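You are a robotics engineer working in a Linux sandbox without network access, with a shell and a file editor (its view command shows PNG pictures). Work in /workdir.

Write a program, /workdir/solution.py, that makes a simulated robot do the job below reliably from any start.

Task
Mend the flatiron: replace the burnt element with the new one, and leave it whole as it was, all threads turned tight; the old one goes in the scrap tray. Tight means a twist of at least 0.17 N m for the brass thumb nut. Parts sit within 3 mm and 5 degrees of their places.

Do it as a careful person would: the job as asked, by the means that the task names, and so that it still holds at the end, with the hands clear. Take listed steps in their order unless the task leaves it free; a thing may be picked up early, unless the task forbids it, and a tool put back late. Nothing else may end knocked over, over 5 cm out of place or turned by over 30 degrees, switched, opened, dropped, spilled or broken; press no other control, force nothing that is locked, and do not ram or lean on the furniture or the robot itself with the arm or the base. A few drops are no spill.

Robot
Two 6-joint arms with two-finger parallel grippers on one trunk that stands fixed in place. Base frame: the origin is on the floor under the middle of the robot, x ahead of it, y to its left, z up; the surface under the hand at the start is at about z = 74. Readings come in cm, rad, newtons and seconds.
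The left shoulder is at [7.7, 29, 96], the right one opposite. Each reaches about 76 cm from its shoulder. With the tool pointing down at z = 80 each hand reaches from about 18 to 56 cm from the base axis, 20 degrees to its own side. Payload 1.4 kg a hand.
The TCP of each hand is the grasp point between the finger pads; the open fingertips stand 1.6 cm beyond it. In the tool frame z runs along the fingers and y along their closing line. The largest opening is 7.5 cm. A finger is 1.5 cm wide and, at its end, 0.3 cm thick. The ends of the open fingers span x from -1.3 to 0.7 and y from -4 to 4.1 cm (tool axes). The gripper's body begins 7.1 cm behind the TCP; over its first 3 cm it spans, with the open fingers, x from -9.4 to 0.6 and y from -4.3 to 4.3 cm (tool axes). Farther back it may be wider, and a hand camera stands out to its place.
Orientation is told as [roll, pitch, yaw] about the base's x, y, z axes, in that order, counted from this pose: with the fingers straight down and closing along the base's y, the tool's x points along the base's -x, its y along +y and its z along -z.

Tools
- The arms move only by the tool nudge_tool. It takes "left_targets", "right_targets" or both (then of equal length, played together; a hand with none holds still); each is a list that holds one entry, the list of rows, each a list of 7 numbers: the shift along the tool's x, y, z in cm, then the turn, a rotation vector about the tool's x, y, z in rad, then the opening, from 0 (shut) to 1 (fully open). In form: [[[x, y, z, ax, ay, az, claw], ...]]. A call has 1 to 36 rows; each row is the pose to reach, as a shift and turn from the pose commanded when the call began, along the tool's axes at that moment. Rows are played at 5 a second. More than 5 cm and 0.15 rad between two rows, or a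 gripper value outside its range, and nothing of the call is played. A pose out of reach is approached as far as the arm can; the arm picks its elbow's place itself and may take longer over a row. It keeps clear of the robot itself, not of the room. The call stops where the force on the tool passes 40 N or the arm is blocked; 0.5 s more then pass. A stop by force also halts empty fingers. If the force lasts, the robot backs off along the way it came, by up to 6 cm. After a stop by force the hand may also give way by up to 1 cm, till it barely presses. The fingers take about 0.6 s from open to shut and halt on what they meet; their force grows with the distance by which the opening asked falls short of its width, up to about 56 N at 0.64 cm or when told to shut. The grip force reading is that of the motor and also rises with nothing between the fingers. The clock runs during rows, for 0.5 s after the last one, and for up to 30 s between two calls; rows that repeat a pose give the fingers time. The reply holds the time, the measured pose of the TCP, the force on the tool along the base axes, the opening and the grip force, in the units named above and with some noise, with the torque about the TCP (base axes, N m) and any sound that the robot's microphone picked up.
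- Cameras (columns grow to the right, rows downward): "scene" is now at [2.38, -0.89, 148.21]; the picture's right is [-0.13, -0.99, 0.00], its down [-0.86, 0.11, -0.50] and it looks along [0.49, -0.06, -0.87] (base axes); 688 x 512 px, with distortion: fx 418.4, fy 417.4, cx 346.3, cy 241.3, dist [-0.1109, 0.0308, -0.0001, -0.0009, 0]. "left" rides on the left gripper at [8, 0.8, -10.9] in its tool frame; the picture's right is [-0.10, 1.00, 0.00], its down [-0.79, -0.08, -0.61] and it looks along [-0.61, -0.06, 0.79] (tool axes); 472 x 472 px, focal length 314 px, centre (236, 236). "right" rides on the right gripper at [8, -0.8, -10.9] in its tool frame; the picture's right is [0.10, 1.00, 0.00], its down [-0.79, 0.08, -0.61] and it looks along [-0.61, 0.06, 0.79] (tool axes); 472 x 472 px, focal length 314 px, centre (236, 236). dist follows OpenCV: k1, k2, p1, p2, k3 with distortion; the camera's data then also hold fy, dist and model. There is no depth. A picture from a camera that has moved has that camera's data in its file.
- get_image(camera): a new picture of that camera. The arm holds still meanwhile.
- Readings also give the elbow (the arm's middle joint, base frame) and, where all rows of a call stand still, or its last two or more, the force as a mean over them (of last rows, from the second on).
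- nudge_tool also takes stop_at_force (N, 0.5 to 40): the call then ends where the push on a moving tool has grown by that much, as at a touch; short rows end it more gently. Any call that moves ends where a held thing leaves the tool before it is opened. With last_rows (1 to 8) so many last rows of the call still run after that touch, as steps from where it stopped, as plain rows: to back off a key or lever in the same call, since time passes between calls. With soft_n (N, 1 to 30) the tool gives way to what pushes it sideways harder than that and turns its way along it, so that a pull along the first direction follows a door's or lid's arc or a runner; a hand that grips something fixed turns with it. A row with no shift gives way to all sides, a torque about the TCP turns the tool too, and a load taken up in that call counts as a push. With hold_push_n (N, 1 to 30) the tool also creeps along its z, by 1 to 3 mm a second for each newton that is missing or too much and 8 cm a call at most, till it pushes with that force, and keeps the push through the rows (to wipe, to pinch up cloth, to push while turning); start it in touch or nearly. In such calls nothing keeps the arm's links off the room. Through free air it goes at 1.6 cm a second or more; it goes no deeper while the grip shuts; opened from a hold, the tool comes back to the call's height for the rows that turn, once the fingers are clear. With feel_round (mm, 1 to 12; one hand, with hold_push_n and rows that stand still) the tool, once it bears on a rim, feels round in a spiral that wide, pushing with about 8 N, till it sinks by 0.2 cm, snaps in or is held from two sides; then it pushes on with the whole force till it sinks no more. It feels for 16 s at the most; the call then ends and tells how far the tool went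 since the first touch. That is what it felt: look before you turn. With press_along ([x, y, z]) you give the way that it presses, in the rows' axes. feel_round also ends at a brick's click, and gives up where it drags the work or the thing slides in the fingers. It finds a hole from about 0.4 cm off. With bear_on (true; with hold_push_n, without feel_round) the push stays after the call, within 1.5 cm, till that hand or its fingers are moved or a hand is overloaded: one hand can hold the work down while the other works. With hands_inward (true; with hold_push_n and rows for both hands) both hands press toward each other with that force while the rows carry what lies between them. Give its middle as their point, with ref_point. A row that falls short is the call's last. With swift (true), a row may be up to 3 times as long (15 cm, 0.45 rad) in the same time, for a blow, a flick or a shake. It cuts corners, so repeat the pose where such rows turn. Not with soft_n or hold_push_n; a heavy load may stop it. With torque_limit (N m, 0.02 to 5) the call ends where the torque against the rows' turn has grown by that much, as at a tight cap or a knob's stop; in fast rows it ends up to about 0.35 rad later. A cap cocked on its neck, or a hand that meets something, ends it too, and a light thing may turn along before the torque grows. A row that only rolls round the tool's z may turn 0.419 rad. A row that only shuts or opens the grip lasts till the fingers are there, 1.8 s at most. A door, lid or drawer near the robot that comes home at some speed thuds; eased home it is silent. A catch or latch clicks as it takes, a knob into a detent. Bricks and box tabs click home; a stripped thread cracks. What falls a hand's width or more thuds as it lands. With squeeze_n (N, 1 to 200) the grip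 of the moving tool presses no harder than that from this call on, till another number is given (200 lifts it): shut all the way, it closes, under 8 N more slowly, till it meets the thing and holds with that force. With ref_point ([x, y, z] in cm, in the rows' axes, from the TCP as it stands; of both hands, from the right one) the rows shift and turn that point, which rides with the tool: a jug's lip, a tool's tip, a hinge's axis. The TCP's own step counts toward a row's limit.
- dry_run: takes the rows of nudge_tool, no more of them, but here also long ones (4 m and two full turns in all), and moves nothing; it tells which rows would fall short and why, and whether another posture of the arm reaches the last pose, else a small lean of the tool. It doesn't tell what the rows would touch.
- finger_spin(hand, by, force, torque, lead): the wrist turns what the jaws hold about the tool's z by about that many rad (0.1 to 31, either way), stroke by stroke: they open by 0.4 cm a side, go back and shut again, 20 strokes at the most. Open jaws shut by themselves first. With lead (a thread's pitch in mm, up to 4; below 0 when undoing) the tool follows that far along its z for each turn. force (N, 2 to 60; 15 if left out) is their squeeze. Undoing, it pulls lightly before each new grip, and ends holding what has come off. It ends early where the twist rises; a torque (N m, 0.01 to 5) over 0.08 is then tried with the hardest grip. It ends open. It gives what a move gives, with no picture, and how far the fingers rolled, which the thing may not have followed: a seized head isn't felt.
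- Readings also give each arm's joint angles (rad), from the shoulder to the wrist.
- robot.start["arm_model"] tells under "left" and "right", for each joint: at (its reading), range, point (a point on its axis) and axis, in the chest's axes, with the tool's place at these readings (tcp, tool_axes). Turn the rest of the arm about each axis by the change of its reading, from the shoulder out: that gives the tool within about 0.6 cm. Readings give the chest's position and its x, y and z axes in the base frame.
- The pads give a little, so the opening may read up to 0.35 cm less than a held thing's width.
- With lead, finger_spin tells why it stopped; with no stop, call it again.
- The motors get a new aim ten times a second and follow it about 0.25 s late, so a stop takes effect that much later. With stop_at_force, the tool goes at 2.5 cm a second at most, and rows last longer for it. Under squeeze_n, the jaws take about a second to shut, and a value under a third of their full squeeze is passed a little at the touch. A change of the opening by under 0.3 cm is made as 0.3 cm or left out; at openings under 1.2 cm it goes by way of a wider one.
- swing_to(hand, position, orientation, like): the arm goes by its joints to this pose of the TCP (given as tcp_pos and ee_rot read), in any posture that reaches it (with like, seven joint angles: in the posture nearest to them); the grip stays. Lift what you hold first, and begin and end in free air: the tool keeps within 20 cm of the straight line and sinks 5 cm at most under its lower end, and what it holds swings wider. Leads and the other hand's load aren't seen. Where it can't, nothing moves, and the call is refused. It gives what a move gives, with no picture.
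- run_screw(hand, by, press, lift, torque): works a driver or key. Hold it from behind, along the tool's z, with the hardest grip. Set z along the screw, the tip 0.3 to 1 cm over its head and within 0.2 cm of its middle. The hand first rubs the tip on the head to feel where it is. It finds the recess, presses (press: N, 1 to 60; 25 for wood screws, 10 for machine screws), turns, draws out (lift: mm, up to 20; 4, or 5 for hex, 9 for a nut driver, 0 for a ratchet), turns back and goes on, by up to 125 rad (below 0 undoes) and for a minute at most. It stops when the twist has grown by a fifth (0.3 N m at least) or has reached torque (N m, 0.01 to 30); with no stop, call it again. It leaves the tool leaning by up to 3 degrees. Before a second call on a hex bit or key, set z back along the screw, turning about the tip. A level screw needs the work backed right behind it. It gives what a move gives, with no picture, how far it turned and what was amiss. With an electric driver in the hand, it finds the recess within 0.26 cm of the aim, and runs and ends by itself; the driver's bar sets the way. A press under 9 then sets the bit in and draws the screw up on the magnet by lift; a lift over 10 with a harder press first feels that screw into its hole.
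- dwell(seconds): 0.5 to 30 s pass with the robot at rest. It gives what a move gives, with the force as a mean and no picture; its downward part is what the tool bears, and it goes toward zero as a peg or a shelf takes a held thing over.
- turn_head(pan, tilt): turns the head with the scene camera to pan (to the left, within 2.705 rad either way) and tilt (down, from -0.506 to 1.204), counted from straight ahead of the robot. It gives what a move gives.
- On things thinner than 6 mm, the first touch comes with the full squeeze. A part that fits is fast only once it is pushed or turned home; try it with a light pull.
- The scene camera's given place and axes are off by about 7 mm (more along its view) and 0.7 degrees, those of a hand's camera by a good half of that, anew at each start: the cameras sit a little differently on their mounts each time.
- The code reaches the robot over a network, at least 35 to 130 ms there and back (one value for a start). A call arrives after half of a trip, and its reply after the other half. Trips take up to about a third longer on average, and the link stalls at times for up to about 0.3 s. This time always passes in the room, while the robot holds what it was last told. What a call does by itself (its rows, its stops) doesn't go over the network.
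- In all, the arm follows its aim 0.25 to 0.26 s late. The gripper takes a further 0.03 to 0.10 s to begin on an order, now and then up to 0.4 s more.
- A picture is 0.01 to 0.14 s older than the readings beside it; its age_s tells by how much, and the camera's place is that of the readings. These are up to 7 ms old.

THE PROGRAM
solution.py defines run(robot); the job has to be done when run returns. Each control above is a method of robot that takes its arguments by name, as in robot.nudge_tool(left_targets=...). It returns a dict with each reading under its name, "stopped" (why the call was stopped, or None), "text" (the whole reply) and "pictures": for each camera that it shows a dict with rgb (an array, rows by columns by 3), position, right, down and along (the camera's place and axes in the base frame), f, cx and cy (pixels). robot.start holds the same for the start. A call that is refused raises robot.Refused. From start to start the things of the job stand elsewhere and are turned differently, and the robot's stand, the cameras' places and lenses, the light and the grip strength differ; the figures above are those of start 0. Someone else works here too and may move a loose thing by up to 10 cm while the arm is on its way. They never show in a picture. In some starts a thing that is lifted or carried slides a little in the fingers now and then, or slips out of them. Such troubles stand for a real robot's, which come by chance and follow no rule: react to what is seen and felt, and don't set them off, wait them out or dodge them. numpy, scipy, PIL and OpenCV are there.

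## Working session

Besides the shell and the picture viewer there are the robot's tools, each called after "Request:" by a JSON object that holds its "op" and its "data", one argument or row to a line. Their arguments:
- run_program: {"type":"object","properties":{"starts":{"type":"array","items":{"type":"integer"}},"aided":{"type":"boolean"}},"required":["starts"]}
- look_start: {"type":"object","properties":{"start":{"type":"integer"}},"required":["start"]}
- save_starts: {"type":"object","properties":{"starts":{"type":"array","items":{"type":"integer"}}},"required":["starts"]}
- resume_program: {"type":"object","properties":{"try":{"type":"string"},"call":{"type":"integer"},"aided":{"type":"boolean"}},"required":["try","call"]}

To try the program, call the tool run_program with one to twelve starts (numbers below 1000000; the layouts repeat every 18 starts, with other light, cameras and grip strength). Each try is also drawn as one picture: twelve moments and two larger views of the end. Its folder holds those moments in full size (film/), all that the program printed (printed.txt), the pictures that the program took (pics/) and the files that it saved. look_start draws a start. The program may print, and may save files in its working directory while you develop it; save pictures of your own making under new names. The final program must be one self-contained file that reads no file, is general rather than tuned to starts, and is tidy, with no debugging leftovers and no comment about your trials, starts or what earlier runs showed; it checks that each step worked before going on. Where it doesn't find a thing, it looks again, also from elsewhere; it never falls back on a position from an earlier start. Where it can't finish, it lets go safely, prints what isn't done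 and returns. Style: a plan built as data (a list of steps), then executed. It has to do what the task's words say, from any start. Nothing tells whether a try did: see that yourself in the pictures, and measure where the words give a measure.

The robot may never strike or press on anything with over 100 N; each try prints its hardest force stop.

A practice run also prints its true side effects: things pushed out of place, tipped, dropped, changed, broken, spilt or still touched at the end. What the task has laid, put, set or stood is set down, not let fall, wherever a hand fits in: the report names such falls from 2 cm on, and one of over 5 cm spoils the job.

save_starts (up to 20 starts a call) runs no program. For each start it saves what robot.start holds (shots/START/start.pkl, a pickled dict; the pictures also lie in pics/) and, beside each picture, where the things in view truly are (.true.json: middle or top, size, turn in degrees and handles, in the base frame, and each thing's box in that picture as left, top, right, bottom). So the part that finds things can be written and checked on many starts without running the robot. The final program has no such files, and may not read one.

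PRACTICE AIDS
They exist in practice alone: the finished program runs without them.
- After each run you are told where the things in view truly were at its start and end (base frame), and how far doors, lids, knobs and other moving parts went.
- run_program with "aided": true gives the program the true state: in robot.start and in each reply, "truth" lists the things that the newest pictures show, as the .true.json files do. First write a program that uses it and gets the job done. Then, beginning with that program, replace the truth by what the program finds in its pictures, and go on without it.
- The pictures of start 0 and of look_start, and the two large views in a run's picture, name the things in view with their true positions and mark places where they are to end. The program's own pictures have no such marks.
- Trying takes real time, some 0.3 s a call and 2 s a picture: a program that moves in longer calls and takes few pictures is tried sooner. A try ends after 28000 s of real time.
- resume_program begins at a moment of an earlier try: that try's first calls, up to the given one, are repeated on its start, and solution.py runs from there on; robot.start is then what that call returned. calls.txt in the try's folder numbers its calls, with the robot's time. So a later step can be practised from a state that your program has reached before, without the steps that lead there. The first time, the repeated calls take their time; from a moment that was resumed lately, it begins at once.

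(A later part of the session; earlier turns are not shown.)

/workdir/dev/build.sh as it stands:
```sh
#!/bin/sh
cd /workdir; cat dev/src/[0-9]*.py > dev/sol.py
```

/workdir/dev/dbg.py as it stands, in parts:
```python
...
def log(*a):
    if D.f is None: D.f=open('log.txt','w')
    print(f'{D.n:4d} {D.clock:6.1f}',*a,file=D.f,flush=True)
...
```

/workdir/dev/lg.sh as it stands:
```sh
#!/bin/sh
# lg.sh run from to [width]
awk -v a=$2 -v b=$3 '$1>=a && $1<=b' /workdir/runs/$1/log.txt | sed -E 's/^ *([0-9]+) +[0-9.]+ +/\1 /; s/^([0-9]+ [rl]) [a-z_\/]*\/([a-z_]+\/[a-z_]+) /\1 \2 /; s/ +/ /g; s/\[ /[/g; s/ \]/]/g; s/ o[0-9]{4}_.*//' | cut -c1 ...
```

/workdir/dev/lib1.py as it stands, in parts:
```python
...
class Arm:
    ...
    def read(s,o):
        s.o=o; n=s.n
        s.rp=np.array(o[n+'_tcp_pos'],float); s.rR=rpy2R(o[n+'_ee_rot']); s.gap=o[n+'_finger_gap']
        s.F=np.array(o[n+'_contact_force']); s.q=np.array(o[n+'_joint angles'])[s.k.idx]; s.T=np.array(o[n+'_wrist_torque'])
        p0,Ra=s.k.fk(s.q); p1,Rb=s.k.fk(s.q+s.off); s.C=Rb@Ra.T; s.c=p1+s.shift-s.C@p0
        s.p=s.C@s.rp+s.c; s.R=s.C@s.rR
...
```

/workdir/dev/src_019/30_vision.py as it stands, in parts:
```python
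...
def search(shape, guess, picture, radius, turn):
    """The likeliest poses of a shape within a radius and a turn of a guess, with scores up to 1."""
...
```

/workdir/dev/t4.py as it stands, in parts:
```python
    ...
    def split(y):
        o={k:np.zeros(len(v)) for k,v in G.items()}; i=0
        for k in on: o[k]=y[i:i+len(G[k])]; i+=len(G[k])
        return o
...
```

```bash
cd /workdir; cat dev/dbg.py; cat dev/moved.py; cat dev/t8.py; cat dev/mock.sh
```

```text
# ================= dev layer =================
import pickle, time, base64, traceback, sys
np.set_printoptions(precision=2, suppress=True, linewidth=250)
class D: n=0; t0=time.time(); clock=0; pic=0; truth=[]; f=None; recs=[]; bench=None; step=''
def log(*a):
    if D.f is None: D.f=open('log.txt','w')
    print(f'{D.n:4d} {D.clock:6.1f}',*a,file=D.f,flush=True)
def pp(T): return f'[{T[0,3]:.2f} {T[1,3]:.2f} {T[2,3]:.2f} y{np.degrees(yaw_of(T)):.1f} t{np.degrees(T[:2,2]).round(1)}]'
def ss(s): return f'{s[:3]}{np.degrees(s[3:]).round(1)}'
def tlog(*names):
    for t in D.truth or []:
        if not names or any(n.split()[-1] in t['name'] for n in names):
            if 'leaflet' not in t['name']: log('      T',t['name'],t.get('centre'),t['yaw'],t.get('tilt'),t.get('foot_top_z'))
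class Proxy:
    def __init__(s,r): s.r=r; s.start=r.start; s.Refused=r.Refused
    def __getattr__(s,k):
        def call(**kw):
            D.n+=1; o=getattr(s.r,k)(**kw); D.clock=o.get('clock',D.clock); D.truth=o.get('truth')
            x=[l for l in o['text'].split('\n') if l and not l.startswith(('clock','left','right','chest','head','truth'))]
            if x and k!='get_image': log('   TEXT',x)
            return o
        return call
def overlay(tag,pictures,items):
    ims=[]
    for P in pictures[:3]:
        s=1.5; im=cv2.resize((255*(P.rgb/255)**.7).astype(np.uint8)[...,::-1],None,fx=s,fy=s)
        for shape,T in items:
            p=apply(T,contour(shape,point(inverse(T)@P.eye))[0])
            if len(p):
                for a in (P.project(p[P.shows(p)])+.5)*s-.5: cv2.circle(im,tuple((a*16).astype(int)),14,(0,255,0),-1,cv2.LINE_AA,4)
        ims.append(im[::-1,::-1] if im.shape[0]==im.shape[1] else im)
    D.pic+=1; nm=f'o{D.n:04d}_{tag.replace(" ","_")}'; cv2.imwrite(nm+'.jpg',np.hstack(ims),[1,80]); return nm
def state(b): return dict(bench={k:v for k,v in vars(b).items() if k not in('robot','arms','left','right')},arms={a.name:{k:(tuple(v) if isinstance(v,Hold) else v) for k,v in vars(a).items() if k!='robot'} for a in b.arms},n=D.n)
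def wrapf(owner,name):
    def deco(g):
        f=getattr(owner,name) if owner else globals()[name]
        w=lambda *a,**k:g(f,*a,**k)
        setattr(owner,name,w) if owner else globals().__setitem__(name,w)
    return deco
@wrapf(Arm,'follow')
def _(f,a,aims,**k):
    try: f(a,aims,**k)
    finally: log('  ',a.name[0],'/'.join(x.name for x in traceback.extract_stack()[-9:-2] if x.name[0] not in '_<')[-38:],len(aims),pp(a.pose),'lag',ss(step_between(a.aim,a.pose)),'F',a.reply[a.name+'_contact_force'],'tw',a.twist,'g',a.gap,a.reply[a.name+'_gripper_force'])
@wrapf(Arm,'photograph')
def _(f,a):
    P=f(a); P.n=D.n; b=D.bench
    with open('shots.pkl','ab') as o: pickle.dump(dict(n=D.n,arm=a.name,step=D.step,eye=P.eye,tool=P.tool,gap=a.gap,f=P.focal[0],held=a.held,grasp=a.grasp,places=b.places,carrier=b.carrier,seats=b.seats,truth=D.truth),o)
    return P
@wrapf(None,'fit')
def _(f,*a,**k): o=f(*a,**k); D.recs.append(o); return o
@wrapf(None,'search')
def _(f,*a,**k): o=f(*a,**k); D.scores=[s for s,_ in o]; return o
@wrapf(None,'recognise')
def _(f,b,name,pics,*a,**k):
    D.recs=[]; old=b.places.get(name,np.eye(4)); t=time.process_time(); ok=f(b,name,pics,*a,**k); T=D.recs[-1][0]
    log('SEE',name,ok,pp(T),'d',ss(step_between(old,T)),'score',np.array(D.scores),'share',np.array([r[1] for r in D.recs]),'view',np.array([r[2] for r in D.recs]),f'{time.process_time()-t:.1f}s',overlay('see '+name,pics,[(b.shape(name),T)])); tlog(name); return ok
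@wrapf(None,'check_grasp')
def _(f,b,a):
    D.recs=[]; old=a.grasp; P=f(b,a)
    log('GRASP',a.held,'d',ss(step_between(old,a.grasp)),'nom',ss(step_between(inverse(a.hold.tool),a.grasp)),'share',np.array([r[1] for r in D.recs]),pp(a.pose@a.grasp),overlay('grasp '+a.held,[P],[(b.shape(a.held),P.tool@a.grasp)])); tlog(a.held); return P
@wrapf(None,'sits')
def _(f,b,name,pics):
    ok=f(b,name,pics); c=b.carrier[name]; T,q,v=D.recs[-1]
    log('SITS',name,ok,ss(step_between(b.places[c]@b.seats[name],T@b.seats[name])),round(q,2),round(v,2),overlay('sits '+name,pics,[(b.shape(c,name),T)])); tlog(name,'soleplate'); return ok
@wrapf(None,'depth_on_studs')
def _(f,b,a):
    d=f(b,a)
    if getattr(D,'dn',0)!=D.n: D.dn=D.n; log('DEPTH',a.held,round(d,2),pp(inverse(b.places['soleplate']@SEATS[a.held])@a.pose@a.grasp)); tlog(a.held,'soleplate')
    return d
@wrapf(None,'lower')
def _(f,a,place,*x):
    try: return f(a,place,*x)
    finally: log('LOWER',a.held,pp(inverse(place)@a.pose@a.grasp)); tlog(a.held,'soleplate')
@wrapf(None,'wind_back')
def _(f,b,name,*x):
    o=f(b,name,*x); log('WIND',name,round(turns_out(b,name),2),pp(b.places['soleplate']),np.array(D.recs[-1][1:])); tlog(name,'soleplate'); return o
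@wrapf(None,'turn_tight')
def _(f,b,name):
    tlog(name); o=f(b,name); log('TIGHT',name,o); tlog(name,'soleplate'); return o
@wrapf(None,'recover')
def _(f,b,*x):
    log('RECOVER'); tlog(); D.fails=getattr(D,'fails',0)+1
    if D.fails>MAXFAIL: raise KeyboardInterrupt
    return f(b,*x)
@wrapf(Trouble,'__init__')
def _(f,s,*a): f(s,*a); log('TROUBLE',*a)
@wrapf(None,'carry_out')
def _(f,b,title,*x):
    D.bench=b; D.step=title; k=TITLES.index(title); log('STEP',k,title,int(time.time()-D.t0)); pickle.dump(state(b),open(f'state{k}.pkl','wb'))
    if k==STOP: raise KeyboardInterrupt
    if k==5: log('SPOTS',{n:pp(T) for n,T in b.spots.items()},[np.degrees(a.offsets) for a in b.arms])
    return f(b,title,*x)
TITLES=[s[0] for s in PLAN]+["let go safely"]
@wrapf(None,'run')
def _(f,robot):
    r=Proxy(robot)
    if RESUME:
        k,st,start=pickle.loads(base64.b64decode(RESUME)); r.start=start; D.n=st['n']; del PLAN[:k]
        for c in start['pictures'].values(): c['rgb']=np.zeros(c['rgb'],np.uint8)
        @wrapf(Bench,'__init__')
        def _(g,b,robot):
            g(b,robot); vars(b).update(st['bench'])
            for a in b.arms: vars(a).update(st['arms'][a.name]); a.hold=a.hold and Hold(*a.hold)
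    else: pickle.dump(robot.start,open('start.pkl','wb'))
    try: f(r)
    except KeyboardInterrupt: print('dev stop at',D.step)
    except Exception: log(traceback.format_exc()); print('CRASH',D.step,traceback.format_exc()[-300:])
    import resource; log('END',int(time.time()-D.t0),resource.getrusage(0).ru_maxrss//1000,'MB cpu',int(time.process_time()))
# when did the leaflet / board / tray move
import sys,pickle,numpy as np
def shots(run):
    f=open(f'/workdir/runs/{run}/shots.pkl','rb')
    import glob,os
    fs=sorted([x for x in glob.glob(f'/workdir/runs/{run}/pics/*t.png') if '/000_' not in x],key=lambda x:int(os.path.basename(x).split('_')[0]))
    while 1:
        try: yield dict(pickle.load(f),file=fs.pop(0) if fs else None)
        except EOFError: return
if __name__=='__main__':
  for run in sys.argv[1:]:
    last={}
    for s in shots(run):
        for t in s['truth'] or []:
            if t['name'] in('iron leaflet','iron repair board','scrap tray'):
                c=np.array(t['centre']); l=last.get(t['name'])
                if l and np.abs(c-l[0]).max()>.15: print(run,t['name'],l[1],'->',s['n'],s['step'],l[0],c)
                last[t['name']]=(c,s['n'])
# kinematic mock: planner and logic only
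import sys,json,pickle,time; sys.path.insert(0,'dev')
import sol; from sol import *
np.set_printoptions(precision=1,suppress=True,linewidth=200)
def truth(s):
    t={}
    for c in('left','right','scene'):
        for th in json.load(open(f'shots/{s}/pics/000_{c}.true.json'))['things']: t[th['name']]=th
    t.setdefault('scrap tray',dict(centre=[70.3,2.2],yaw=-138))
    return {k:flat(*t[n]['centre'][:2],z,np.radians(t[n]['yaw'])) for k,n,z in[('board','iron repair board',74.9),('soleplate','soleplate',74.9),('tray','scrap tray',74.9),('new element','new element',75.7),('sticks','new element',74.9)]}
class Mock:
    class Refused(Exception): pass
    def __init__(s,n): s.start=pickle.load(open(f'shots/{n}/start.pkl','rb')); s.t=0; s.calls=0; s.o=dict(s.start); s.T={a:downward(*s.start[a+'_tcp_pos'],*s.start[a+'_ee_rot'][::-1]) for a in('left','right')}
    def swing_to(s,**k): return s.o
    def nudge_tool(s,**k):
        a='left' if 'left_targets' in k else 'right'; rows=np.array(k[a+'_targets'][0]); P=pose(np.vstack([[0,0,0],rows[:,:3]]),np.vstack([[0,0,0],rows[:,3:6]]))
        d=np.array([step_between(A,B) for A,B in zip(P,P[1:])]); m=3 if k.get('swift') else 1
        if np.linalg.norm(d[:,:3],axis=1).max()>5*m or np.linalg.norm(d[:,3:],axis=1).max()>.15*m: raise RuntimeError(f'long row {np.linalg.norm(d[:,:3],axis=1)} {np.linalg.norm(d[:,3:],axis=1)*100}')
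        s.T[a]=s.T[a]@P[-1]; s.t+=.6+.2*len(rows); s.calls+=1
        s.o[a+'_tcp_pos']=s.T[a][:3,3]; s.o[a+'_ee_rot']=Rotation.from_matrix(s.T[a][:3,:3]@np.diag([-1,1,-1])).as_euler('xyz'); s.o[a+'_finger_gap']=max(rows[-1,6]*7.5,2.4); s.o[a+'_wrist_torque']=[0,0,.4]
        return s.o
Arm.sag=lambda a,m:0*m
lo=sol.lay_out; LM=[]
def lay(b,c,x): o=lo(b,c,x); LM.append(o[0]); lay.n=[len(v) for v in c.values()]; return o
sol.lay_out=lay
def main(n):
    LM.clear()
    r=Mock(n); b=Bench(r); b.places.update(truth(n)); b.home=b.places['soleplate']; out=[]
    Arm.photograph=lambda a:a.develop(a.robot.start['pictures'][a.name])
    sol.recognise=lambda *a,**k:True; sol.sits=lambda *a:True; sol.check_grasp=lambda b,a:a.photograph(); sol.fit=lambda s,g,*a:(g,1,1)
    def grip(a,name,h,sq=0):
        a.set_fingers(0)
        if h not in HOLDS[name][:1] or name=='soleplate' or a.name=='left': out.append(f'{name[:4]}:{a.name[0]}{h.yaw:.1f}/{h.pitch}')
    sol.grip=grip; sol.lower=lambda a,p,s:a.glide(p@inverse(a.grasp))
    for title,f,*args in PLAN:
        t=time.time()
        try:
            if f in(find_things,measure_things): continue
            if f is calibrate_arms:
                for a in b.arms: g=a.given_mount; tour(b,a); a.given_mount=g
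                locate(b,b.right,'soleplate'); locate(b,b.right,'new element'); continue
            f(b,*args)
            if f is arrange: out.append(f'arr {time.time()-t:.0f}s {len(LM)} {max(LM):.1f} {lay.n[:4]} iron {b.spots["soleplate"][:2,3]} {np.degrees(yaw_of(b.spots["soleplate"])):.0f}'); pickle.dump((b.places,b.spots),open(f'/tmp/lay{n}.pkl','wb'))
        except Trouble as e: out.append(f'!! {title}: {e}'); break
    print(n,round(r.t),r.calls,' '.join(out),flush=True)
if __name__=='__main__':
    for n in sys.argv[1:]: main(int(n))
#!/bin/sh
cd /workdir; sh dev/build.sh; export OMP_NUM_THREADS=1; python dev/t8.py 0 1 2 3 4 5 6 7 8 > /tmp/m1 2>&1 & python dev/t8.py 9 10 11 12 13 14 15 16 17 > /tmp/m2 2>&1; wait; cat /tmp/m1 /tmp/m2 | sed 's/\(fron\|rear\):r[-0-9./]* *//g' | cut -c1-200
```

```bash
cd /workdir; sh dev/lg.sh 019_start8 381 402 170; ls runs/019_start8/o039* runs/019_start8/o040*
```

```text
381 r glide/steer 2 [31.82 10.67 83.95 y129.0 t[-6.1 7.7]] lag [-0.14 0.07 -0.57][-0.1 0.1 -0.3] F [0.1, 0.2, -0.2] tw 0.02 g 4.97 0.0
381 STEP 12 take off the burnt element 1420
381 STEP 13 put on the new element 1420
382 r travel/swing 20 [46.92 -24.21 82.42 y-94.5 t[-0.5 -5.9]] lag [0.03 0.32 -0.2][0.2 0.4 -0.1] F [0.3, -0.7, -0.8] tw -0.02 g 4.97 0.0
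383 r glance/snapshot 1 [46.94 -24.24 82.41 y-94.5 t[-0.5 -5.9]] lag [0.05 0.29 -0.21][0.2 0.4 -0.1] F [0.2, -0.4, 0.1] tw -0.03 g 4.97 0.1
384 SEE new element True [46.41 -32.99 76.18 y-94.4 t[-0.4 0.3]] d [0.14 -0.17 0.24][0.1 0. -0.1] score [0.51 0.47 0.41] share [0.99 0.99 0.99 1.] view [0.65 0.65 0.65 0.
384 T new element [47.0, -32.7, 76.6] -94.0 0 [75.7, 77.6]
384 T burnt element [31.9, 10.4, 75.8] -141.0 0 [74.9, 76.8]
385 r glide/steer 1 [47.04 -24.68 82.78 y-94.6 t[0.1 -6.3]] lag [0.02 0.33 -0.32][-0.1 0.3 -0.2] F [2.3, -0.6, 0.3] tw -0.01 g 4.97 0.1
386 r glide/steer 3 [47.16 -24.75 81.16 y-94.3 t[0.9 -6.]] lag [0.14 0.27 0.26][0.1 -0.5 0.1] F [0.5, 0.2, 0.2] tw -0.02 g 4.97 0.0
387 r glide/steer 3 [47.04 -24.79 78.42 y-94.4 t[0.1 -6.1]] lag [0.14 0.19 0.29][0. -0.7 0.2] F [0.2, 0.3, -0.2] tw -0.01 g 4.97 0.0
388 r grip/set_fingers 1 [46.95 -24.81 78.33 y-94.5 t[-0.5 -6.3]] lag [0.06 0.17 0.21][-0.2 -0. 0.1] F [-0.4, -0.1, -0.2] tw 0.0 g 3.3 43.1
389 r take/lift 1 [46.88 -24.84 78.50 y-94.4 t[-0.7 -6.3]] lag [-0.07 -0.03 -0.13][-0. 0.2 0.] F [0.8, 0.3, -0.9] tw -0.04 g 3.3 42.9
390 r glide/steer 2 [46.94 -24.83 79.57 y-94.4 t[-0.8 -6.4]] lag [-0.04 -0.03 -0.48][-0.2 0.4 0.1] F [0.4, 0.4, -0.4] tw 0.0 g 3.3 43.5
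391 r glide/steer 2 [46.95 -24.77 81.55 y-94.5 t[-0.5 -6.4]] lag [-0.05 0.01 -0.27][-0.2 0.4 0.1] F [1.7, 0.8, -1.0] tw 0.03 g 3.3 43.1
392 GRASP new element d [0.04 -0.01 0.01][-0.3 -0.1 -0.6] nom [-0.08 -0.02 -0.01][0.2 -0.4 -0.5] share [0.9] [46.38 -32.96 79.42 y-94.0 t[-0.2 0.2]]
392 T new element [46.9, -32.7, 79.9] -94.0 0 [78.9, 80.9]
392 T burnt element [31.9, 10.4, 75.8] -141.0 0 [74.9, 76.8]
393 r travel/swing 14 [30.39 -3.57 91.99 y-114.2 t[-2.3 -5.7]] lag [0.19 -0.07 0.04][0.2 -0.4 -0.1] F [-1.0, -1.3, -0.9] tw 0.02 g 3.3 43.2
394 r thread_on/travel 1 [30.39 -3.54 91.87 y-114.1 t[-2.5 -5.7]] lag [0.18 -0.04 0.13][0.2 -0.2 0.] F [0.1, -0.8, -0.1] tw 0.0 g 3.3 43.1
395 r travel/swing 7 [35.49 -16.09 92.65 y-114.0 t[-2.7 -5.8]] lag [-0.12 0.33 -0.04][0. 0.1 0.1] F [-0.7, -0.5, -0.2] tw 0.01 g 3.3 43.2
396 r views/snapshot 1 [35.54 -16.14 92.63 y-114.0 t[-2.7 -5.8]] lag [-0.07 0.28 -0.06][0. 0.1 0.1] F [0.8, 1.2, 0.1] tw -0.02 g 3.3 42.9
398 r travel/swing 7 [26.42 -8.11 92.56 y-114.1 t[-2.7 -6.]] lag [0.36 -0.06 0.03][-0.1 0. -0.] F [-0.3, 0.4, 0.6] tw 0.02 g 3.3 43.0
399 r views/snapshot 1 [26.41 -8.12 92.57 y-114.1 t[-2.7 -6.]] lag [0.35 -0.07 0.04][-0.1 0. -0.] F [0.0, 0.4, -0.2] tw 0.0 g 3.3 42.7
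400 SEE soleplate False [30.91 -15.39 75.44 y-116.9 t[0.7 2.]] d [4.06 -4.27 0.35][-1.7 0.6 -3.3] score [0.12 0.11 0.1] share [0.18 0.17 0.15 0.15] view [0.43 0.46 0.48 0
400 T soleplate [27.6, -11.2, 80.9] -114.0 0 [74.9, 86.9]
400 TROUBLE the right hand has no free way
400 RECOVER
400 T soleplate [27.6, -11.2, 80.9] -114.0 0 [74.9, 86.9]
400 T new element [23.7, -15.6, 91.0] -114.0 0 [90.0, 92.0]
400 T pressure plate [31.0, 9.7, 76.0] -141.0 0 [75.2, 76.8]
400 T thermostat [32.5, 11.0, 78.1] -141.0 0 [76.0, 80.3]
400 T chrome cover [29.7, -36.9, 77.2] -176.0 0 [74.9, 79.5]
400 T red heat knob [37.5, -19.4, 75.5] -93.0 0 [74.9, 76.2]
400 T black iron handle [42.1, -2.4, 77.5] -107.0 0 [74.9, 80.1]
400 T brass thumb nut [29.6, -24.4, 75.7] -82.0 0 [74.9, 76.5]
400 T brass thumb nut [46.6, -15.9, 75.7] -15.0 0 [74.9, 76.5]
400 T burnt element [31.9, 10.4, 75.8] -141.0 0 [74.9, 76.8]
400 T scrap None -94.0 None None
400 T iron repair board [39.3, -1.7, 74.8] -94.0 0 [74.0, 75.7]
400 T scrap tray [50.6, 26.5, 76.3] -94.0 0 [74.9, 77.7]
401 r travel/swing 14 [46.99 -24.41 82.06 y-95.2 t[-0.2 -6.]] lag [-0.1 0.37 0.2][0.4 0. -0.1] F [-1.5, -0.5, -0.5] tw 0.0 g 3.3 42.8
402 r set_down/travel 1 [47.25 -24.44 80.71 y-95.2 t[0.1 -5.9]] lag [0.15 0.34 0.18][0.5 -0.3 -0.1] F [0.8, -0.2, -0.2] tw -0.03 g 3.3 42.6
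runs/019_start8/o0392_grasp_new_element.jpg
runs/019_start8/o0400_see_soleplate.jpg
runs/019_start8/o0403_grasp_new_element.jpg
```

View /workdir/runs/019_start8/o0400_see_soleplate.jpg

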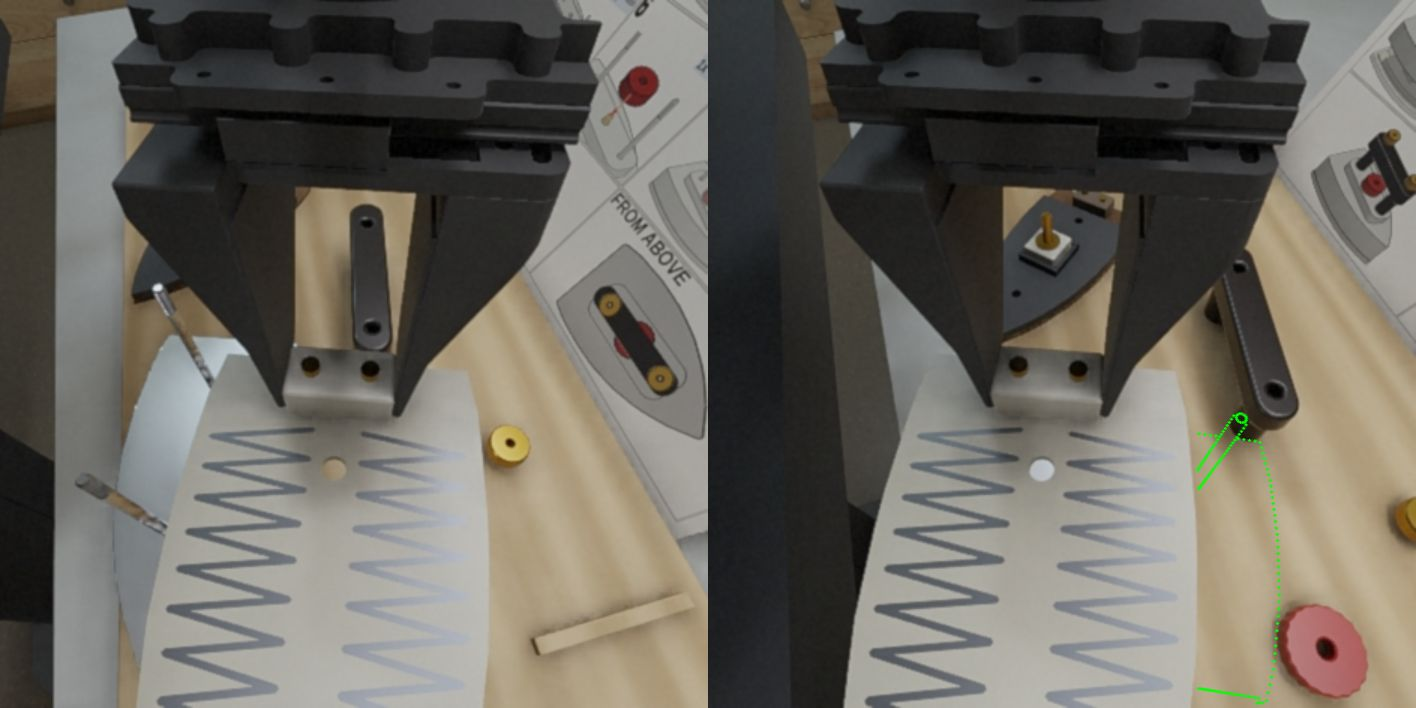

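```bash
cd /workdir; for r in runs/019_start*; do echo $r $(grep -c TROUBLE $r/log.txt); grep TROUBLE $r/log.txt | cut -c1-150 | head -8; done
```

```text
runs/019_start0 1
 496  668.6 TROUBLE the plate doesn't come to rest in its place
runs/019_start1 0
runs/019_start14 6
 425  574.9 TROUBLE the soleplate is not to be seen
 456  613.0 TROUBLE the right hand has no free way
 487  649.8 TROUBLE the right hand has no free way
 518  687.2 TROUBLE the right hand has no free way
 549  724.1 TROUBLE the right hand has no free way
 580  761.2 TROUBLE the right hand has no free way
runs/019_start17 2
 431  583.1 TROUBLE the right hand has no free way
 990 1249.3 TROUBLE the right arm was stopped: stopped in row 2 (right hand): the held thing left the tool; the commanded pose is now the measured one
runs/019_start2 1
 397  544.1 TROUBLE the right hand has no free way
runs/019_start3 3
 520  682.6 TROUBLE the plate doesn't come to rest in its place
 957 1149.7 TROUBLE the right arm was stopped: stopped in row 10 (right hand): the held thing left the tool; the commanded pose is now the measured on
1165 1382.9 TROUBLE the right arm was stopped: stopped in row 9 (right hand): the held thing left the tool; the commanded pose is now the measured one
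runs/019_start4 1
 826 1094.7 TROUBLE the right arm was stopped: stopped in row 10 (right hand): the held thing left the tool; the commanded pose is now the measured on
runs/019_start7 1
 775  980.6 TROUBLE the right arm was stopped: stopped in row 10 (right hand): the held thing left the tool; the commanded pose is now the measured on
runs/019_start8 6
 400  551.2 TROUBLE the right hand has no free way
 435  593.9 TROUBLE the right hand has no free way
 483  654.6 TROUBLE the soleplate is not to be seen
 514  696.3 TROUBLE the right hand has no free way
 545  735.9 TROUBLE the right hand has no free way
 576  775.5 TROUBLE the right hand has no free way
runs/019_start9 2
 562  697.3 TROUBLE the plate doesn't come to rest in its place
 987 1114.5 TROUBLE the knob doesn't go on
```

```bash
cd /workdir; cat > dev/taps.py <<'E'
import sys,re
for run in sys.argv[1:]:
    out=[];cur=None
    L=open(f'/workdir/runs/{run}/log.txt').read().split('\n')
    for i,l in enumerate(L):
        w=l.split()
        if len(w)<3: continue
        if w[2]=='STEP': cur=None
        if 'tap_on/steer' in l:
            pass
        if w[2]=='DEPTH':
            m=re.search(r'DEPTH (.*?) (-?[\d.]+) \[(\S+) (\S+) \S+ y(\S+)',l)
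            nm=m.group(1)
            if nm!=cur: out.append('\n   '+nm[:7]+'@'+w[0]+':'); cur=nm
            wig=any('wiggle' in x for x in L[i-6:i] if x.split()[0]==str(int(w[0])-1))
            out.append(('w' if wig else ' ')+f'({float(m.group(3))*10:.1f},{float(m.group(4))*10:.1f})'+('+' if float(m.group(2))>.45 else ''))
        if w[2]=='TROUBLE': out.append(' !T')
    print(run,''.join(out))
E
python dev/taps.py 019_start{0,1,2,3,4,7,9,17} | cut -c1-330
```

```text
019_start0 
   new ele@407: (-0.0,0.3)+
   plate@473: (0.2,1.0)w(-0.2,1.0) (0.4,-1.1)+ !T (1.2,-0.6)+ (-0.4,0.3)+
   cover@581: (-0.6,0.1)+
   knob@626: (0.4,1.5)w(1.1,1.5) (-0.4,0.6)w(-0.0,0.6) (0.8,-0.8)w(1.2,-0.3) (-0.5,-0.9)w(0.3,-0.6) (-1.0,0.8)w(-0.7,1.0) (0.2,-2.3)w(0.3,-1.7) (1.2,1.5)w(1.5,1.4) (0.7,0.8)w(1.2,0.9) (-0.1,0.1)w(0.5,0.3) (-0.6,-0.6)w(-0.0,-0.4) (-1.6,1.1)w(-0.8,0.9) (0.2,-0.9)w(0.2,-0.5) (0.3,0.3)w(0.6,0.5) (0.3,-1.3)w(0.6,-1.3) (-0.8,0.7)w(-0.
   handle@848: (-0.2,-0.4)+
   front n@893: (0.6,-0.2)+
   rear nu@997: (-0.2,-0.2)+
019_start1 
   new ele@411: (0.2,-1.0)+
   plate@474: (0.7,0.3)+
   cover@525: (1.0,-1.0)w(0.9,-1.0) (-1.0,1.1)w(1.0,1.2) (-1.2,-1.0)+
   knob@595: (0.2,-1.5)+
   handle@633: (-0.1,-0.1)+
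   front n@677: (0.0,0.2)+
   rear nu@781: (0.3,1.5)w(1.3,1.5) (-0.9,-0.8)+
019_start2  !T
   new ele@436: (-0.7,-0.2)+
   plate@502: (-0.7,0.2)+
   cover@544: (-0.2,1.1)+
   knob@586: (-0.7,0.9)w(-0.0,1.5) (-0.9,-0.1)w(-0.7,0.5) (1.0,0.9)w(0.6,0.8) (0.5,-0.1)w(0.4,-0.1) (-0.6,-0.5)w(-0.7,-0.3) (0.2,0.2)w(0.0,0.4) (0.6,0.3)w(0.3,0.2) (-1.3,0.2)w(-0.9,0.2) (1.1,-1.4)w(1.1,-1.2) (1.1,3.7)w(1.4,3.6) (-2.2,0.1)w(-1.7,0.2) (2.2,1.3)w(2.9,0.1)+
   handle@733: (-1.0,2.7)w(-1.7,2.3) (-0.7,1.2)w(-0.5,1.0) (-0.4,-0.4)+
   front n@793: (0.3,-0.0)+
   rear nu@901: (-0.6,-1.6)w(-1.0,-1.8) (0.0,0.9)+
019_start3 
   new ele@424: (-1.0,-0.8)+
   plate@495: (-2.4,1.7)w(-2.0,0.4) (-1.9,1.4)w(-0.9,0.8)+ !T (-1.2,0.1)+ (-3.2,2.0)w(-3.6,1.0) (-2.1,2.1)w(-1.8,0.7) (-2.3,0.5)w(-2.4,0.1) (-2.1,2.0)w(-1.1,1.2) (-2.0,0.7)w(-1.3,-0.7)+
   cover@654: (-1.4,0.6)w(-1.6,-0.1)+
   knob@700: (-1.3,0.1)w(-1.2,0.2) (0.1,0.7)w(-0.0,0.9) (0.6,-1.5)+
   handle@756: (-0.5,-0.6)+
   front n@801: (-2.2,0.1)w(-2.1,0.5) (-2.0,0.2)w(-1.8,0.1) (-1.4,2.1)w(-1.0,2.3) (-0.8,0.4)w(-0.5,0.4) (-2.2,1.7)w(-2.2,1.7) (-2.0,0.7)w(-1.7,1.1) (-2.0,0.9)w(-1.7,1.5) (-1.2,0.9)w(-2.0,0.2) (-0.9,0.4)w(-0.4,0.9) (-0.5,-0.8)w(-0.2,-1.0)+ !T
   rear nu@1006: (-2.3,1.0)w(-2.5,1.0) (-2.9,-0.1)w(-3.3,-0.4) (-2.6,3.2)w(-2.9,2.9) (-2.5,0.3)w(-2.4,0.4) (-3.0,1.6)w(-3.5,1.2) (-2.8,1.5)w(-2.8,1.5) (-2.4,1.1)w(-2.1,1.5) (-2.4,1.3)w(-2.5,1.1) (-1.6,1.1)w(-1.8,0.9) (-2.7,-0.4)w(-0.8,-1.3)+ !T
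019_start4 
   new ele@415: (-0.2,0.4)+
   plate@483: (-0.2,0.4)+
   cover@532: (-1.2,0.5)w(-1.2,0.3)+
   knob@579: (2.1,0.1)+
   handle@616: (-1.0,-0.5)+
   front n@660: (0.8,0.5)+
   rear nu@764: (-0.1,0.1)+ !T
019_start7 
   new ele@435: (0.2,0.1)+
   plate@503: (-1.3,2.0)w(-0.7,0.7)+
   cover@555: (-1.0,3.0)w(-0.5,3.0) (-0.1,1.8)w(-0.4,1.6)+
   knob@625: (-1.1,1.0)+
   handle@663: (-1.8,2.7)w(-1.2,3.0) (-0.6,0.1)+
   front n@713: (-0.1,0.7)+ !T
   rear nu@825: (-1.6,1.4)w(-1.8,1.2) (0.4,-0.1)+
019_start9 
   new ele@408: (-0.8,2.0)w(0.2,2.4) (-0.3,-0.1)+
   plate@481: (0.3,1.4)w(0.9,0.9) (0.6,-0.7)w(2.1,-2.6) (-0.6,-0.7)w(-0.2,-1.4) (-1.0,2.6)w(-0.1,1.8) (-1.2,-0.1)w(-0.9,-0.5) (3.7,-0.6)w(4.3,-1.4) (1.1,0.1)+ !T (1.1,0.4)+ (-0.2,-0.0)+
   cover@655: (-0.4,-0.4)+
   knob@713: (0.9,0.0)w(1.9,0.5) (-0.1,4.0)w(0.5,4.2) (0.5,0.5)w(1.4,0.5) (-0.4,2.5)w(-0.0,2.9) (-0.8,1.6)w(-0.1,1.7) (-1.2,-0.2)w(-1.1,0.3) (-0.1,-0.1)w(0.3,-0.1) (-0.6,0.3)w(-0.1,0.4) (-0.5,-1.4)w(0.6,-1.0) (-1.0,-0.8)w(-0.7,-0.7) (2.9,2.7)w(3.3,2.7) (-1.0,2.1)w(-1.1,2.3) (0.1,2.1)w(0.3,2.2) (0.6,-0.6)w(1.2,-0.3) (-0.8,1.0)w(-
   handle@1165: (-0.1,-0.9)+
   front n@1203: (0.6,1.1)+
   rear nu@1302: (-0.7,0.1)+
019_start17  !T
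   new ele@476: (0.9,-1.3)+
   plate@541: (0.0,-0.3)+
   cover@585: (1.0,0.0)w(0.9,0.1) (-1.9,1.7)+
   knob@640: (-1.0,1.1)w(-0.9,1.2) (0.5,0.2)w(0.5,0.4) (-1.1,-1.0)w(-0.6,-0.5) (2.8,-1.9)+
   handle@703: (-0.7,-0.2)+
   front n@744: (0.8,-0.1)+
   rear nu@850: (0.1,-1.8)+ !T
```

```bash
cd /workdir; sh dev/lg.sh 019_start0 612 642 170 | grep -v "T soleplate"; echo ...; sh dev/lg.sh 019_start0 805 826 170
```

```text
612 GRASP knob d [-0.04 0.02 -0.01][-0. -0.2 0.] nom [-0.1 0.02 -0.05][-0.1 0. 0.] share [1.] [35.52 -22.05 78.17 y-161.4 t[0.3 0.]]
612 T red heat knob [36.4, -22.4, 78.5] -162.0 0 [77.9, 79.2]
613 r travel/swing 14 [27.99 -37.83 91.86 y-86.0 t[0.5 -0.6]] lag [0.13 0.14 0.03][-0.1 0.1 0.3] F [0.3, -0.3, -0.1] tw -0.01 g 3.88 44.4
614 r thread_on/travel 1 [27.96 -37.91 91.73 y-86.1 t[0.5 -0.6]] lag [0.1 0.06 0.14][-0.1 0.1 0.2] F [1.3, 0.1, 0.2] tw -0.01 g 3.88 44.6
615 r travel/swing 6 [38.17 -41.43 92.65 y-86.0 t[0.6 -0.7]] lag [-0.05 0.05 0.06][-0.2 -0.1 0.3] F [-0.1, 0.9, -0.7] tw 0.0 g 3.88 44.8
616 r views/snapshot 1 [38.19 -41.42 92.65 y-86.1 t[0.7 -0.7]] lag [-0.03 0.05 0.06][-0.2 -0.2 0.2] F [-0.3, -0.4, 0.2] tw -0.01 g 3.88 44.0
618 r travel/swing 6 [26.78 -39.66 92.56 y-86.1 t[0.5 -0.7]] lag [0.23 0.01 0.06][-0.1 0.1 0.2] F [1.6, 0.0, 0.3] tw -0.01 g 3.88 44.3
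619 r views/snapshot 1 [26.78 -39.66 92.56 y-86.1 t[0.5 -0.7]] lag [0.23 0.01 0.06][-0.1 0.1 0.2] F [-0.6, 0.2, -0.6] tw -0.01 g 3.88 44.0
620 SEE soleplate True [28.11 -38.95 75.16 y-86.2 t[-0.7 0.4]] d [0.07 0.08 -0.1][0.1 -0.2 0.2] score [0.49 0.44 0.41] share [0.85 0.41 0.84 0.92] view [0.64 0.62 0.64 0.
621 r travel/swing 3 [27.72 -38.06 91.41 y-86.3 t[0.2 -0.6]] lag [-0.25 -0.07 -0.04][-0.2 0.5 -0.1] F [-0.7, 0.5, -0.3] tw -0.01 g 3.88 44.5
622 r tap_on/travel 3 [27.91 -38.09 85.87 y-86.3 t[0.8 -0.7]] lag [-0.06 -0.1 0.18][-0.3 -0. -0.2] F [0.7, -0.1, 0.5] tw 0.01 g 3.88 44.4
623 GRASP knob d [0. 0. -0.01][0. -0.2 0.] nom [-0.09 0.02 -0.06][-0. -0.2 0.] share [1.] [27.87 -37.98 84.05 y-86.3 t[-0.8 0.5]]
623 T red heat knob [28.5, -38.2, 84.3] -87.0 1 [83.6, 85.0]
624 r glide/steer 3 [28.03 -38.02 83.58 y-86.3 t[0.6 -0.6]] lag [-0.04 -0.09 0.19][-0.3 -0. -0.3] F [0.2, 0.6, 0.3] tw 0.01 g 3.88 44.4
625 r tap_on/steer 4 [28.10 -38.04 83.24 y-86.0 t[0.9 -0.7]] lag [0.08 -0.16 1.14][-0.3 -0.2 -0.2] F [-1.4, 2.0, 12.2] tw 0.0 g 3.88 44.8
626 GRASP knob d [0. -0.01 -0.01][-0. -0.2 0.] nom [-0.09 0.01 -0.07][-0. -0.3 0.] share [0.95] [28.12 -37.93 81.41 y-86.1 t[-0.9 0.3]]
626 T red heat knob [28.7, -38.1, 81.8] -86.0 1 [81.0, 82.5]
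626 DEPTH knob -0.06 [0.04 0.15 0.86 y0.1 t[0.1 -0.2]]
626 T red heat knob [28.7, -38.1, 81.8] -86.0 1 [81.0, 82.5]
627 r tap_on/wiggle 8 [28.11 -38.09 83.24 y-86.3 t[0.9 -1.]] lag [0.1 -0.21 1.14][-0.6 -0.2 -0.5] F [-1.3, 1.4, 12.0] tw -0.02 g 3.88 44.5
628 GRASP knob d [0. 0. -0.01][0. -0.1 0.] nom [-0.09 0.01 -0.08][-0. -0.5 0.] share [0.97] [28.12 -38.01 81.44 y-86.3 t[-0.8 0.5]]
628 T red heat knob [28.8, -38.1, 81.7] -87.0 1 [81.0, 82.5]
628 DEPTH knob -0.09 [0.11 0.15 0.89 y-0.1 t[-0.1 -0.2]]
628 T red heat knob [28.8, -38.1, 81.7] -87.0 1 [81.0, 82.5]
629 r thread_on/tap_on 2 [27.74 -37.99 83.54 y-85.9 t[0.1 -0.9]] lag [-0.32 -0.07 -0.16][-0.5 0.5 0.1] F [0.5, -0.2, -1.1] tw -0.01 g 3.88 44.4
630 GRASP knob d [0.01 0. -0.01][0. -0.1 0.] nom [-0.08 0.02 -0.09][-0. -0.6 0.] share [0.97] [27.79 -37.95 81.79 y-86.0 t[-0.2 0.3]]
630 T red heat knob [28.5, -38.1, 82.0] -86.0 1 [81.3, 82.7]
631 r glide/steer 1 [28.05 -38.02 83.63 y-85.9 t[0.7 -0.9]] lag [-0.13 -0.18 -0.02][-0.4 0.5 0.2] F [-0.5, -0.4, -0.4] tw 0.01 g 3.88 44.2
632 r glide/steer 1 [28.11 -38.00 83.66 y-86.3 t[1. -0.9]] lag [0.02 -0.23 0.06][-0.3 0.2 -0.] F [0.0, -0.3, -0.9] tw 0.03 g 3.88 44.0
633 r glide/steer 1 [27.96 -37.84 83.54 y-86.3 t[0.8 -1.]] lag [-0.01 -0.13 -0.][-0.3 0.2 -0.1] F [-1.4, -0.5, 0.6] tw 0.02 g 3.88 44.6
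634 r tap_on/steer 4 [28.03 -37.88 83.27 y-86.2 t[1.2 -1.2]] lag [0.1 -0.09 1.][-0.4 -0.3 -0.3] F [-2.9, 1.3, 11.4] tw -0.04 g 3.88 45.2
635 GRASP knob d [0. -0. -0.01][-0. -0.1 -0.] nom [-0.08 0.01 -0.09][-0. -0.7 0.] share [0.97] [28.02 -37.86 81.45 y-86.4 t[-1.1 0.6]]
635 T red heat knob [28.7, -38.0, 81.7] -87.0 2 [81.0, 82.5]
635 DEPTH knob -0.1 [-0.04 0.06 0.90 y-0.3 t[-0.2 -0.5]]
635 T red heat knob [28.7, -38.0, 81.7] -87.0 2 [81.0, 82.5]
636 r tap_on/wiggle 8 [28.02 -37.95 83.27 y-86.6 t[1.1 -1.4]] lag [0.08 -0.17 1.][-0.6 -0.3 -0.6] F [-1.5, 1.6, 9.6] tw -0.01 g 3.88 44.5
637 GRASP knob d [0. 0. -0.][0. -0.1 0.] nom [-0.08 0.02 -0.1][-0. -0.7 0.] share [1.] [28.02 -37.90 81.45 y-86.6 t[-1.1 0.7]]
637 T red heat knob [28.7, -38.0, 81.7] -87.0 2 [81.0, 82.5]
637 DEPTH knob -0.1 [-0.00 0.06 0.90 y-0.4 t[-0.3 -0.4]]
637 T red heat knob [28.7, -38.0, 81.7] -87.0 2 [81.0, 82.5]
638 r thread_on/tap_on 2 [27.69 -37.81 83.63 y-86.4 t[0.3 -1.2]] lag [-0.27 -0.1 -0.21][-0.5 0.6 -0.2] F [0.2, 1.6, -1.2] tw 0.0 g 3.88 44.5
639 GRASP knob d [0. 0. -0.][0. -0. 0.] nom [-0.07 0.02 -0.1][-0. -0.8 0.] share [0.97] [27.66 -37.76 81.85 y-86.5 t[-0.4 0.5]]
639 T red heat knob [28.3, -37.9, 82.1] -87.0 1 [81.4, 82.8]
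640 r glide/steer 1 [27.98 -37.84 83.67 y-85.7 t[0.8 -1.1]] lag [-0.15 -0.01 -0.07][-0.5 0.5 0.1] F [0.2, 0.4, -0.4] tw 0.01 g 3.88 44.3
641 r glide/steer 1 [28.02 -37.87 83.67 y-85.7 t[1. -1.1]] lag [-0.02 0.01 0.01][-0.4 0.2 0.4] F [0.5, 0.1, 0.2] tw -0.02 g 3.88 44.8
642 r glide/steer 1 [27.97 -37.91 83.67 y-86.0 t[1. -0.9]] lag [0.06 0. 0.09][-0.1 0. 0.4] F [0.9, 0.6, 0.1] tw -0.01 g 3.88 44.7
...
805 r tap_on/wiggle 8 [28.02 -37.92 83.24 y-86.3 t[1. -1.2]] lag [0.3 -0.05 1.12][-0.4 -0.4 -0.1] F [-1.2, 2.0, 11.6] tw -0.04 g 3.88 44.3
806 GRASP knob d [-0. -0. -0.][0. 0. -0.] nom [-0.05 0.02 -0.15][-0.3 -0.2 0.] share [1.] [28.00 -37.91 81.46 y-86.5 t[-0.7 1.]]
806 T red heat knob [28.7, -38.0, 81.7] -87.0 2 [81.0, 82.5]
806 DEPTH knob -0.12 [-0.08 -0.05 0.92 y-0.4 t[-0.6 -0.]]
806 T soleplate [28.6, -39.2, 80.9] -86.0 0 [74.9, 86.9]
806 T red heat knob [28.7, -38.0, 81.7] -87.0 2 [81.0, 82.5]
807 r thread_on/tap_on 2 [27.63 -37.77 83.44 y-86.0 t[0.1 -0.8]] lag [-0.17 0.11 -0.23][-0.2 0.7 0.1] F [0.2, -0.3, 0.0] tw 0.0 g 3.88 44.6
808 GRASP knob d [0. -0. -0.][0. 0. -0.] nom [-0.05 0.02 -0.15][-0.3 -0.2 0.] share [0.97] [27.58 -37.76 81.68 y-86.2 t[0.2 0.6]]
808 T red heat knob [28.2, -37.9, 81.9] -87.0 1 [81.2, 82.6]
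809 r glide/steer 1 [28.16 -38.25 83.72 y-86.0 t[1.1 -0.7]] lag [-0.15 0.09 -0.][-0.4 0.5 -0.] F [-0.4, 0.1, -0.3] tw -0.01 g 3.88 44.4
810 r glide/steer 1 [28.32 -38.27 83.69 y-86.0 t[1.4 -0.6]] lag [0.05 0.07 0.12][-0.4 0.1 -0.1] F [-0.1, -0.5, 0.5] tw -0.04 g 3.88 44.5
811 r glide/steer 1 [28.26 -38.29 83.51 y-85.6 t[1.2 -0.5]] lag [0.13 0.04 0.08][-0.3 -0. 0.3] F [0.3, 0.1, -0.4] tw -0.04 g 3.88 44.2
812 r glide/steer 1 [28.11 -38.26 83.42 y-86.0 t[1.1 -0.4]] lag [0.09 0.03 0.][-0.2 -0.1 0.2] F [0.3, -0.3, 0.5] tw 0.0 g 3.88 44.4
813 r tap_on/steer 4 [28.14 -38.26 82.51 y-85.9 t[0.8 -0.3]] lag [0.12 0.02 0.32][0.1 0. 0.3] F [-0.9, 0.4, 3.5] tw 0.01 g 3.88 43.8
814 GRASP knob d [-0.01 0. 0.][0. 0. -0.] nom [-0.06 0.02 -0.14][-0.3 -0.2 0.] share [0.89] [28.10 -38.23 80.75 y-86.1 t[-0.6 0.2]]
814 T red heat knob [28.8, -38.4, 81.0] -87.0 1 [80.3, 81.7]
814 DEPTH knob 0.59 [0.24 0.02 0.21 y-0.0 t[0.2 0.1]]
814 T soleplate [28.6, -39.2, 80.9] -86.0 0 [74.9, 86.9]
814 T red heat knob [28.8, -38.4, 81.0] -87.0 1 [80.3, 81.7]
815 r lower/steer 2 [28.13 -38.29 82.46 y-86.1 t[0.8 -0.4]] lag [0.11 -0.01 0.97][0.1 0.1 0.1] F [-1.1, 2.2, 13.0] tw -0.01 g 3.88 44.3
815 LOWER knob [0.03 0.03 0.16 y-0.1 t[0.1 0.1]]
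815 T soleplate [28.6, -39.2, 80.9] -86.0 0 [74.9, 86.9]
815 T red heat knob [28.7, -38.4, 81.0] -87.0 1 [80.3, 81.7]
816 r put_on/let_go 1 [28.11 -38.30 82.52 y-86.1 t[0.7 -0.5]] lag [-0.02 -0. 0.06][-0. 0.1 -0.] F [-0.3, 0.8, 0.9] tw 0.04 g 3.88 44.3
817 r let_go/set_fingers 1 [28.10 -38.30 82.48 y-86.1 t[0.7 -0.5]] lag [-0.03 -0. 0.02][-0. 0.1 -0.] F [0.2, 0.4, 0.6] tw 0.02 g 5.58 0.1
818 r glide/steer 3 [28.12 -38.27 84.46 y-86.0 t[0.5 -0.4]] lag [-0.01 0.02 -0.22][0.1 0.3 0.] F [0.1, 0.4, 0.4] tw 0.01 g 5.58 0.1
819 r glide/steer 3 [28.13 -38.26 86.98 y-86.1 t[0.7 -0.5]] lag [0.02 0.05 -0.15][0.1 0.3 0.] F [0.8, 0.5, 0.2] tw 0.03 g 5.58 0.0
820 r glide/steer 3 [28.08 -38.24 89.08 y-85.9 t[0.8 -0.4]] lag [0.01 0.11 -0.2][0.1 0.2 0.2] F [0.3, 0.3, -0.1] tw 0.03 g 5.58 0.0
821 r glide/steer 3 [28.09 -38.32 91.31 y-85.9 t[0.7 -0.4]] lag [-0. 0.09 -0.23][0.1 0.2 0.4] F [-0.9, 0.6, -1.6] tw -0.05 g 5.58 0.1
822 r put_on/snapshot 1 [28.11 -38.32 91.32 y-85.9 t[0.7 -0.4]] lag [0.02 0.09 -0.22][0.1 0.2 0.3] F [0.8, 0.8, -0.1] tw -0.02 g 5.58 0.0
823 SEE soleplate True [28.19 -39.15 75.24 y-86.0 t[-0.7 0.4]] d [-0.01 -0.13 0.09][-0.1 -0. -0.] score [0.62 0.61 0.51] share [0.84 0.85 0.64 0.84] view [0.91 0.91 0.9 0
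823 T soleplate [28.6, -39.2, 80.9] -86.0 0 [74.9, 86.9]
823 SITS knob True [0.12 -0.16 0.19][0. 0. -0.] 0.94 1.0
823 T soleplate [28.6, -39.2, 80.9] -86.0 0 [74.9, 86.9]
823 T red heat knob [28.7, -38.4, 80.9] -87.0 0 [80.3, 81.6]
823 STEP 18 put on the handle 2537
824 r travel/swing 11 [45.39 -8.65 84.94 y-89.9 t[0.6 0.2]] lag [0.19 -0.28 0.27][0.2 -0.4 -0.2] F [-0.3, -0.7, -0.6] tw -0.02 g 4.18 0.1
825 r glance/snapshot 1 [45.36 -8.51 84.93 y-89.6 t[0.5 0.2]] lag [0.16 -0.14 0.27][0.2 -0.4 0.] F [-0.6, -0.4, 0.2] tw -0.05 g 4.18 0.1
826 SEE handle True [45.21 -9.38 75.03 y-89.6 t[-0.2 0.1]] d [-0.01 -0. -0.04][-0. -0. 0.1] score [0.88 0.69 0.63] share [0.94 0.67 0.62 0.92] view [1. 1. 1. 1.] 0.1s
826 T black iron handle [46.0, -8.5, 77.5] -90.0 0 [74.9, 80.1]
```

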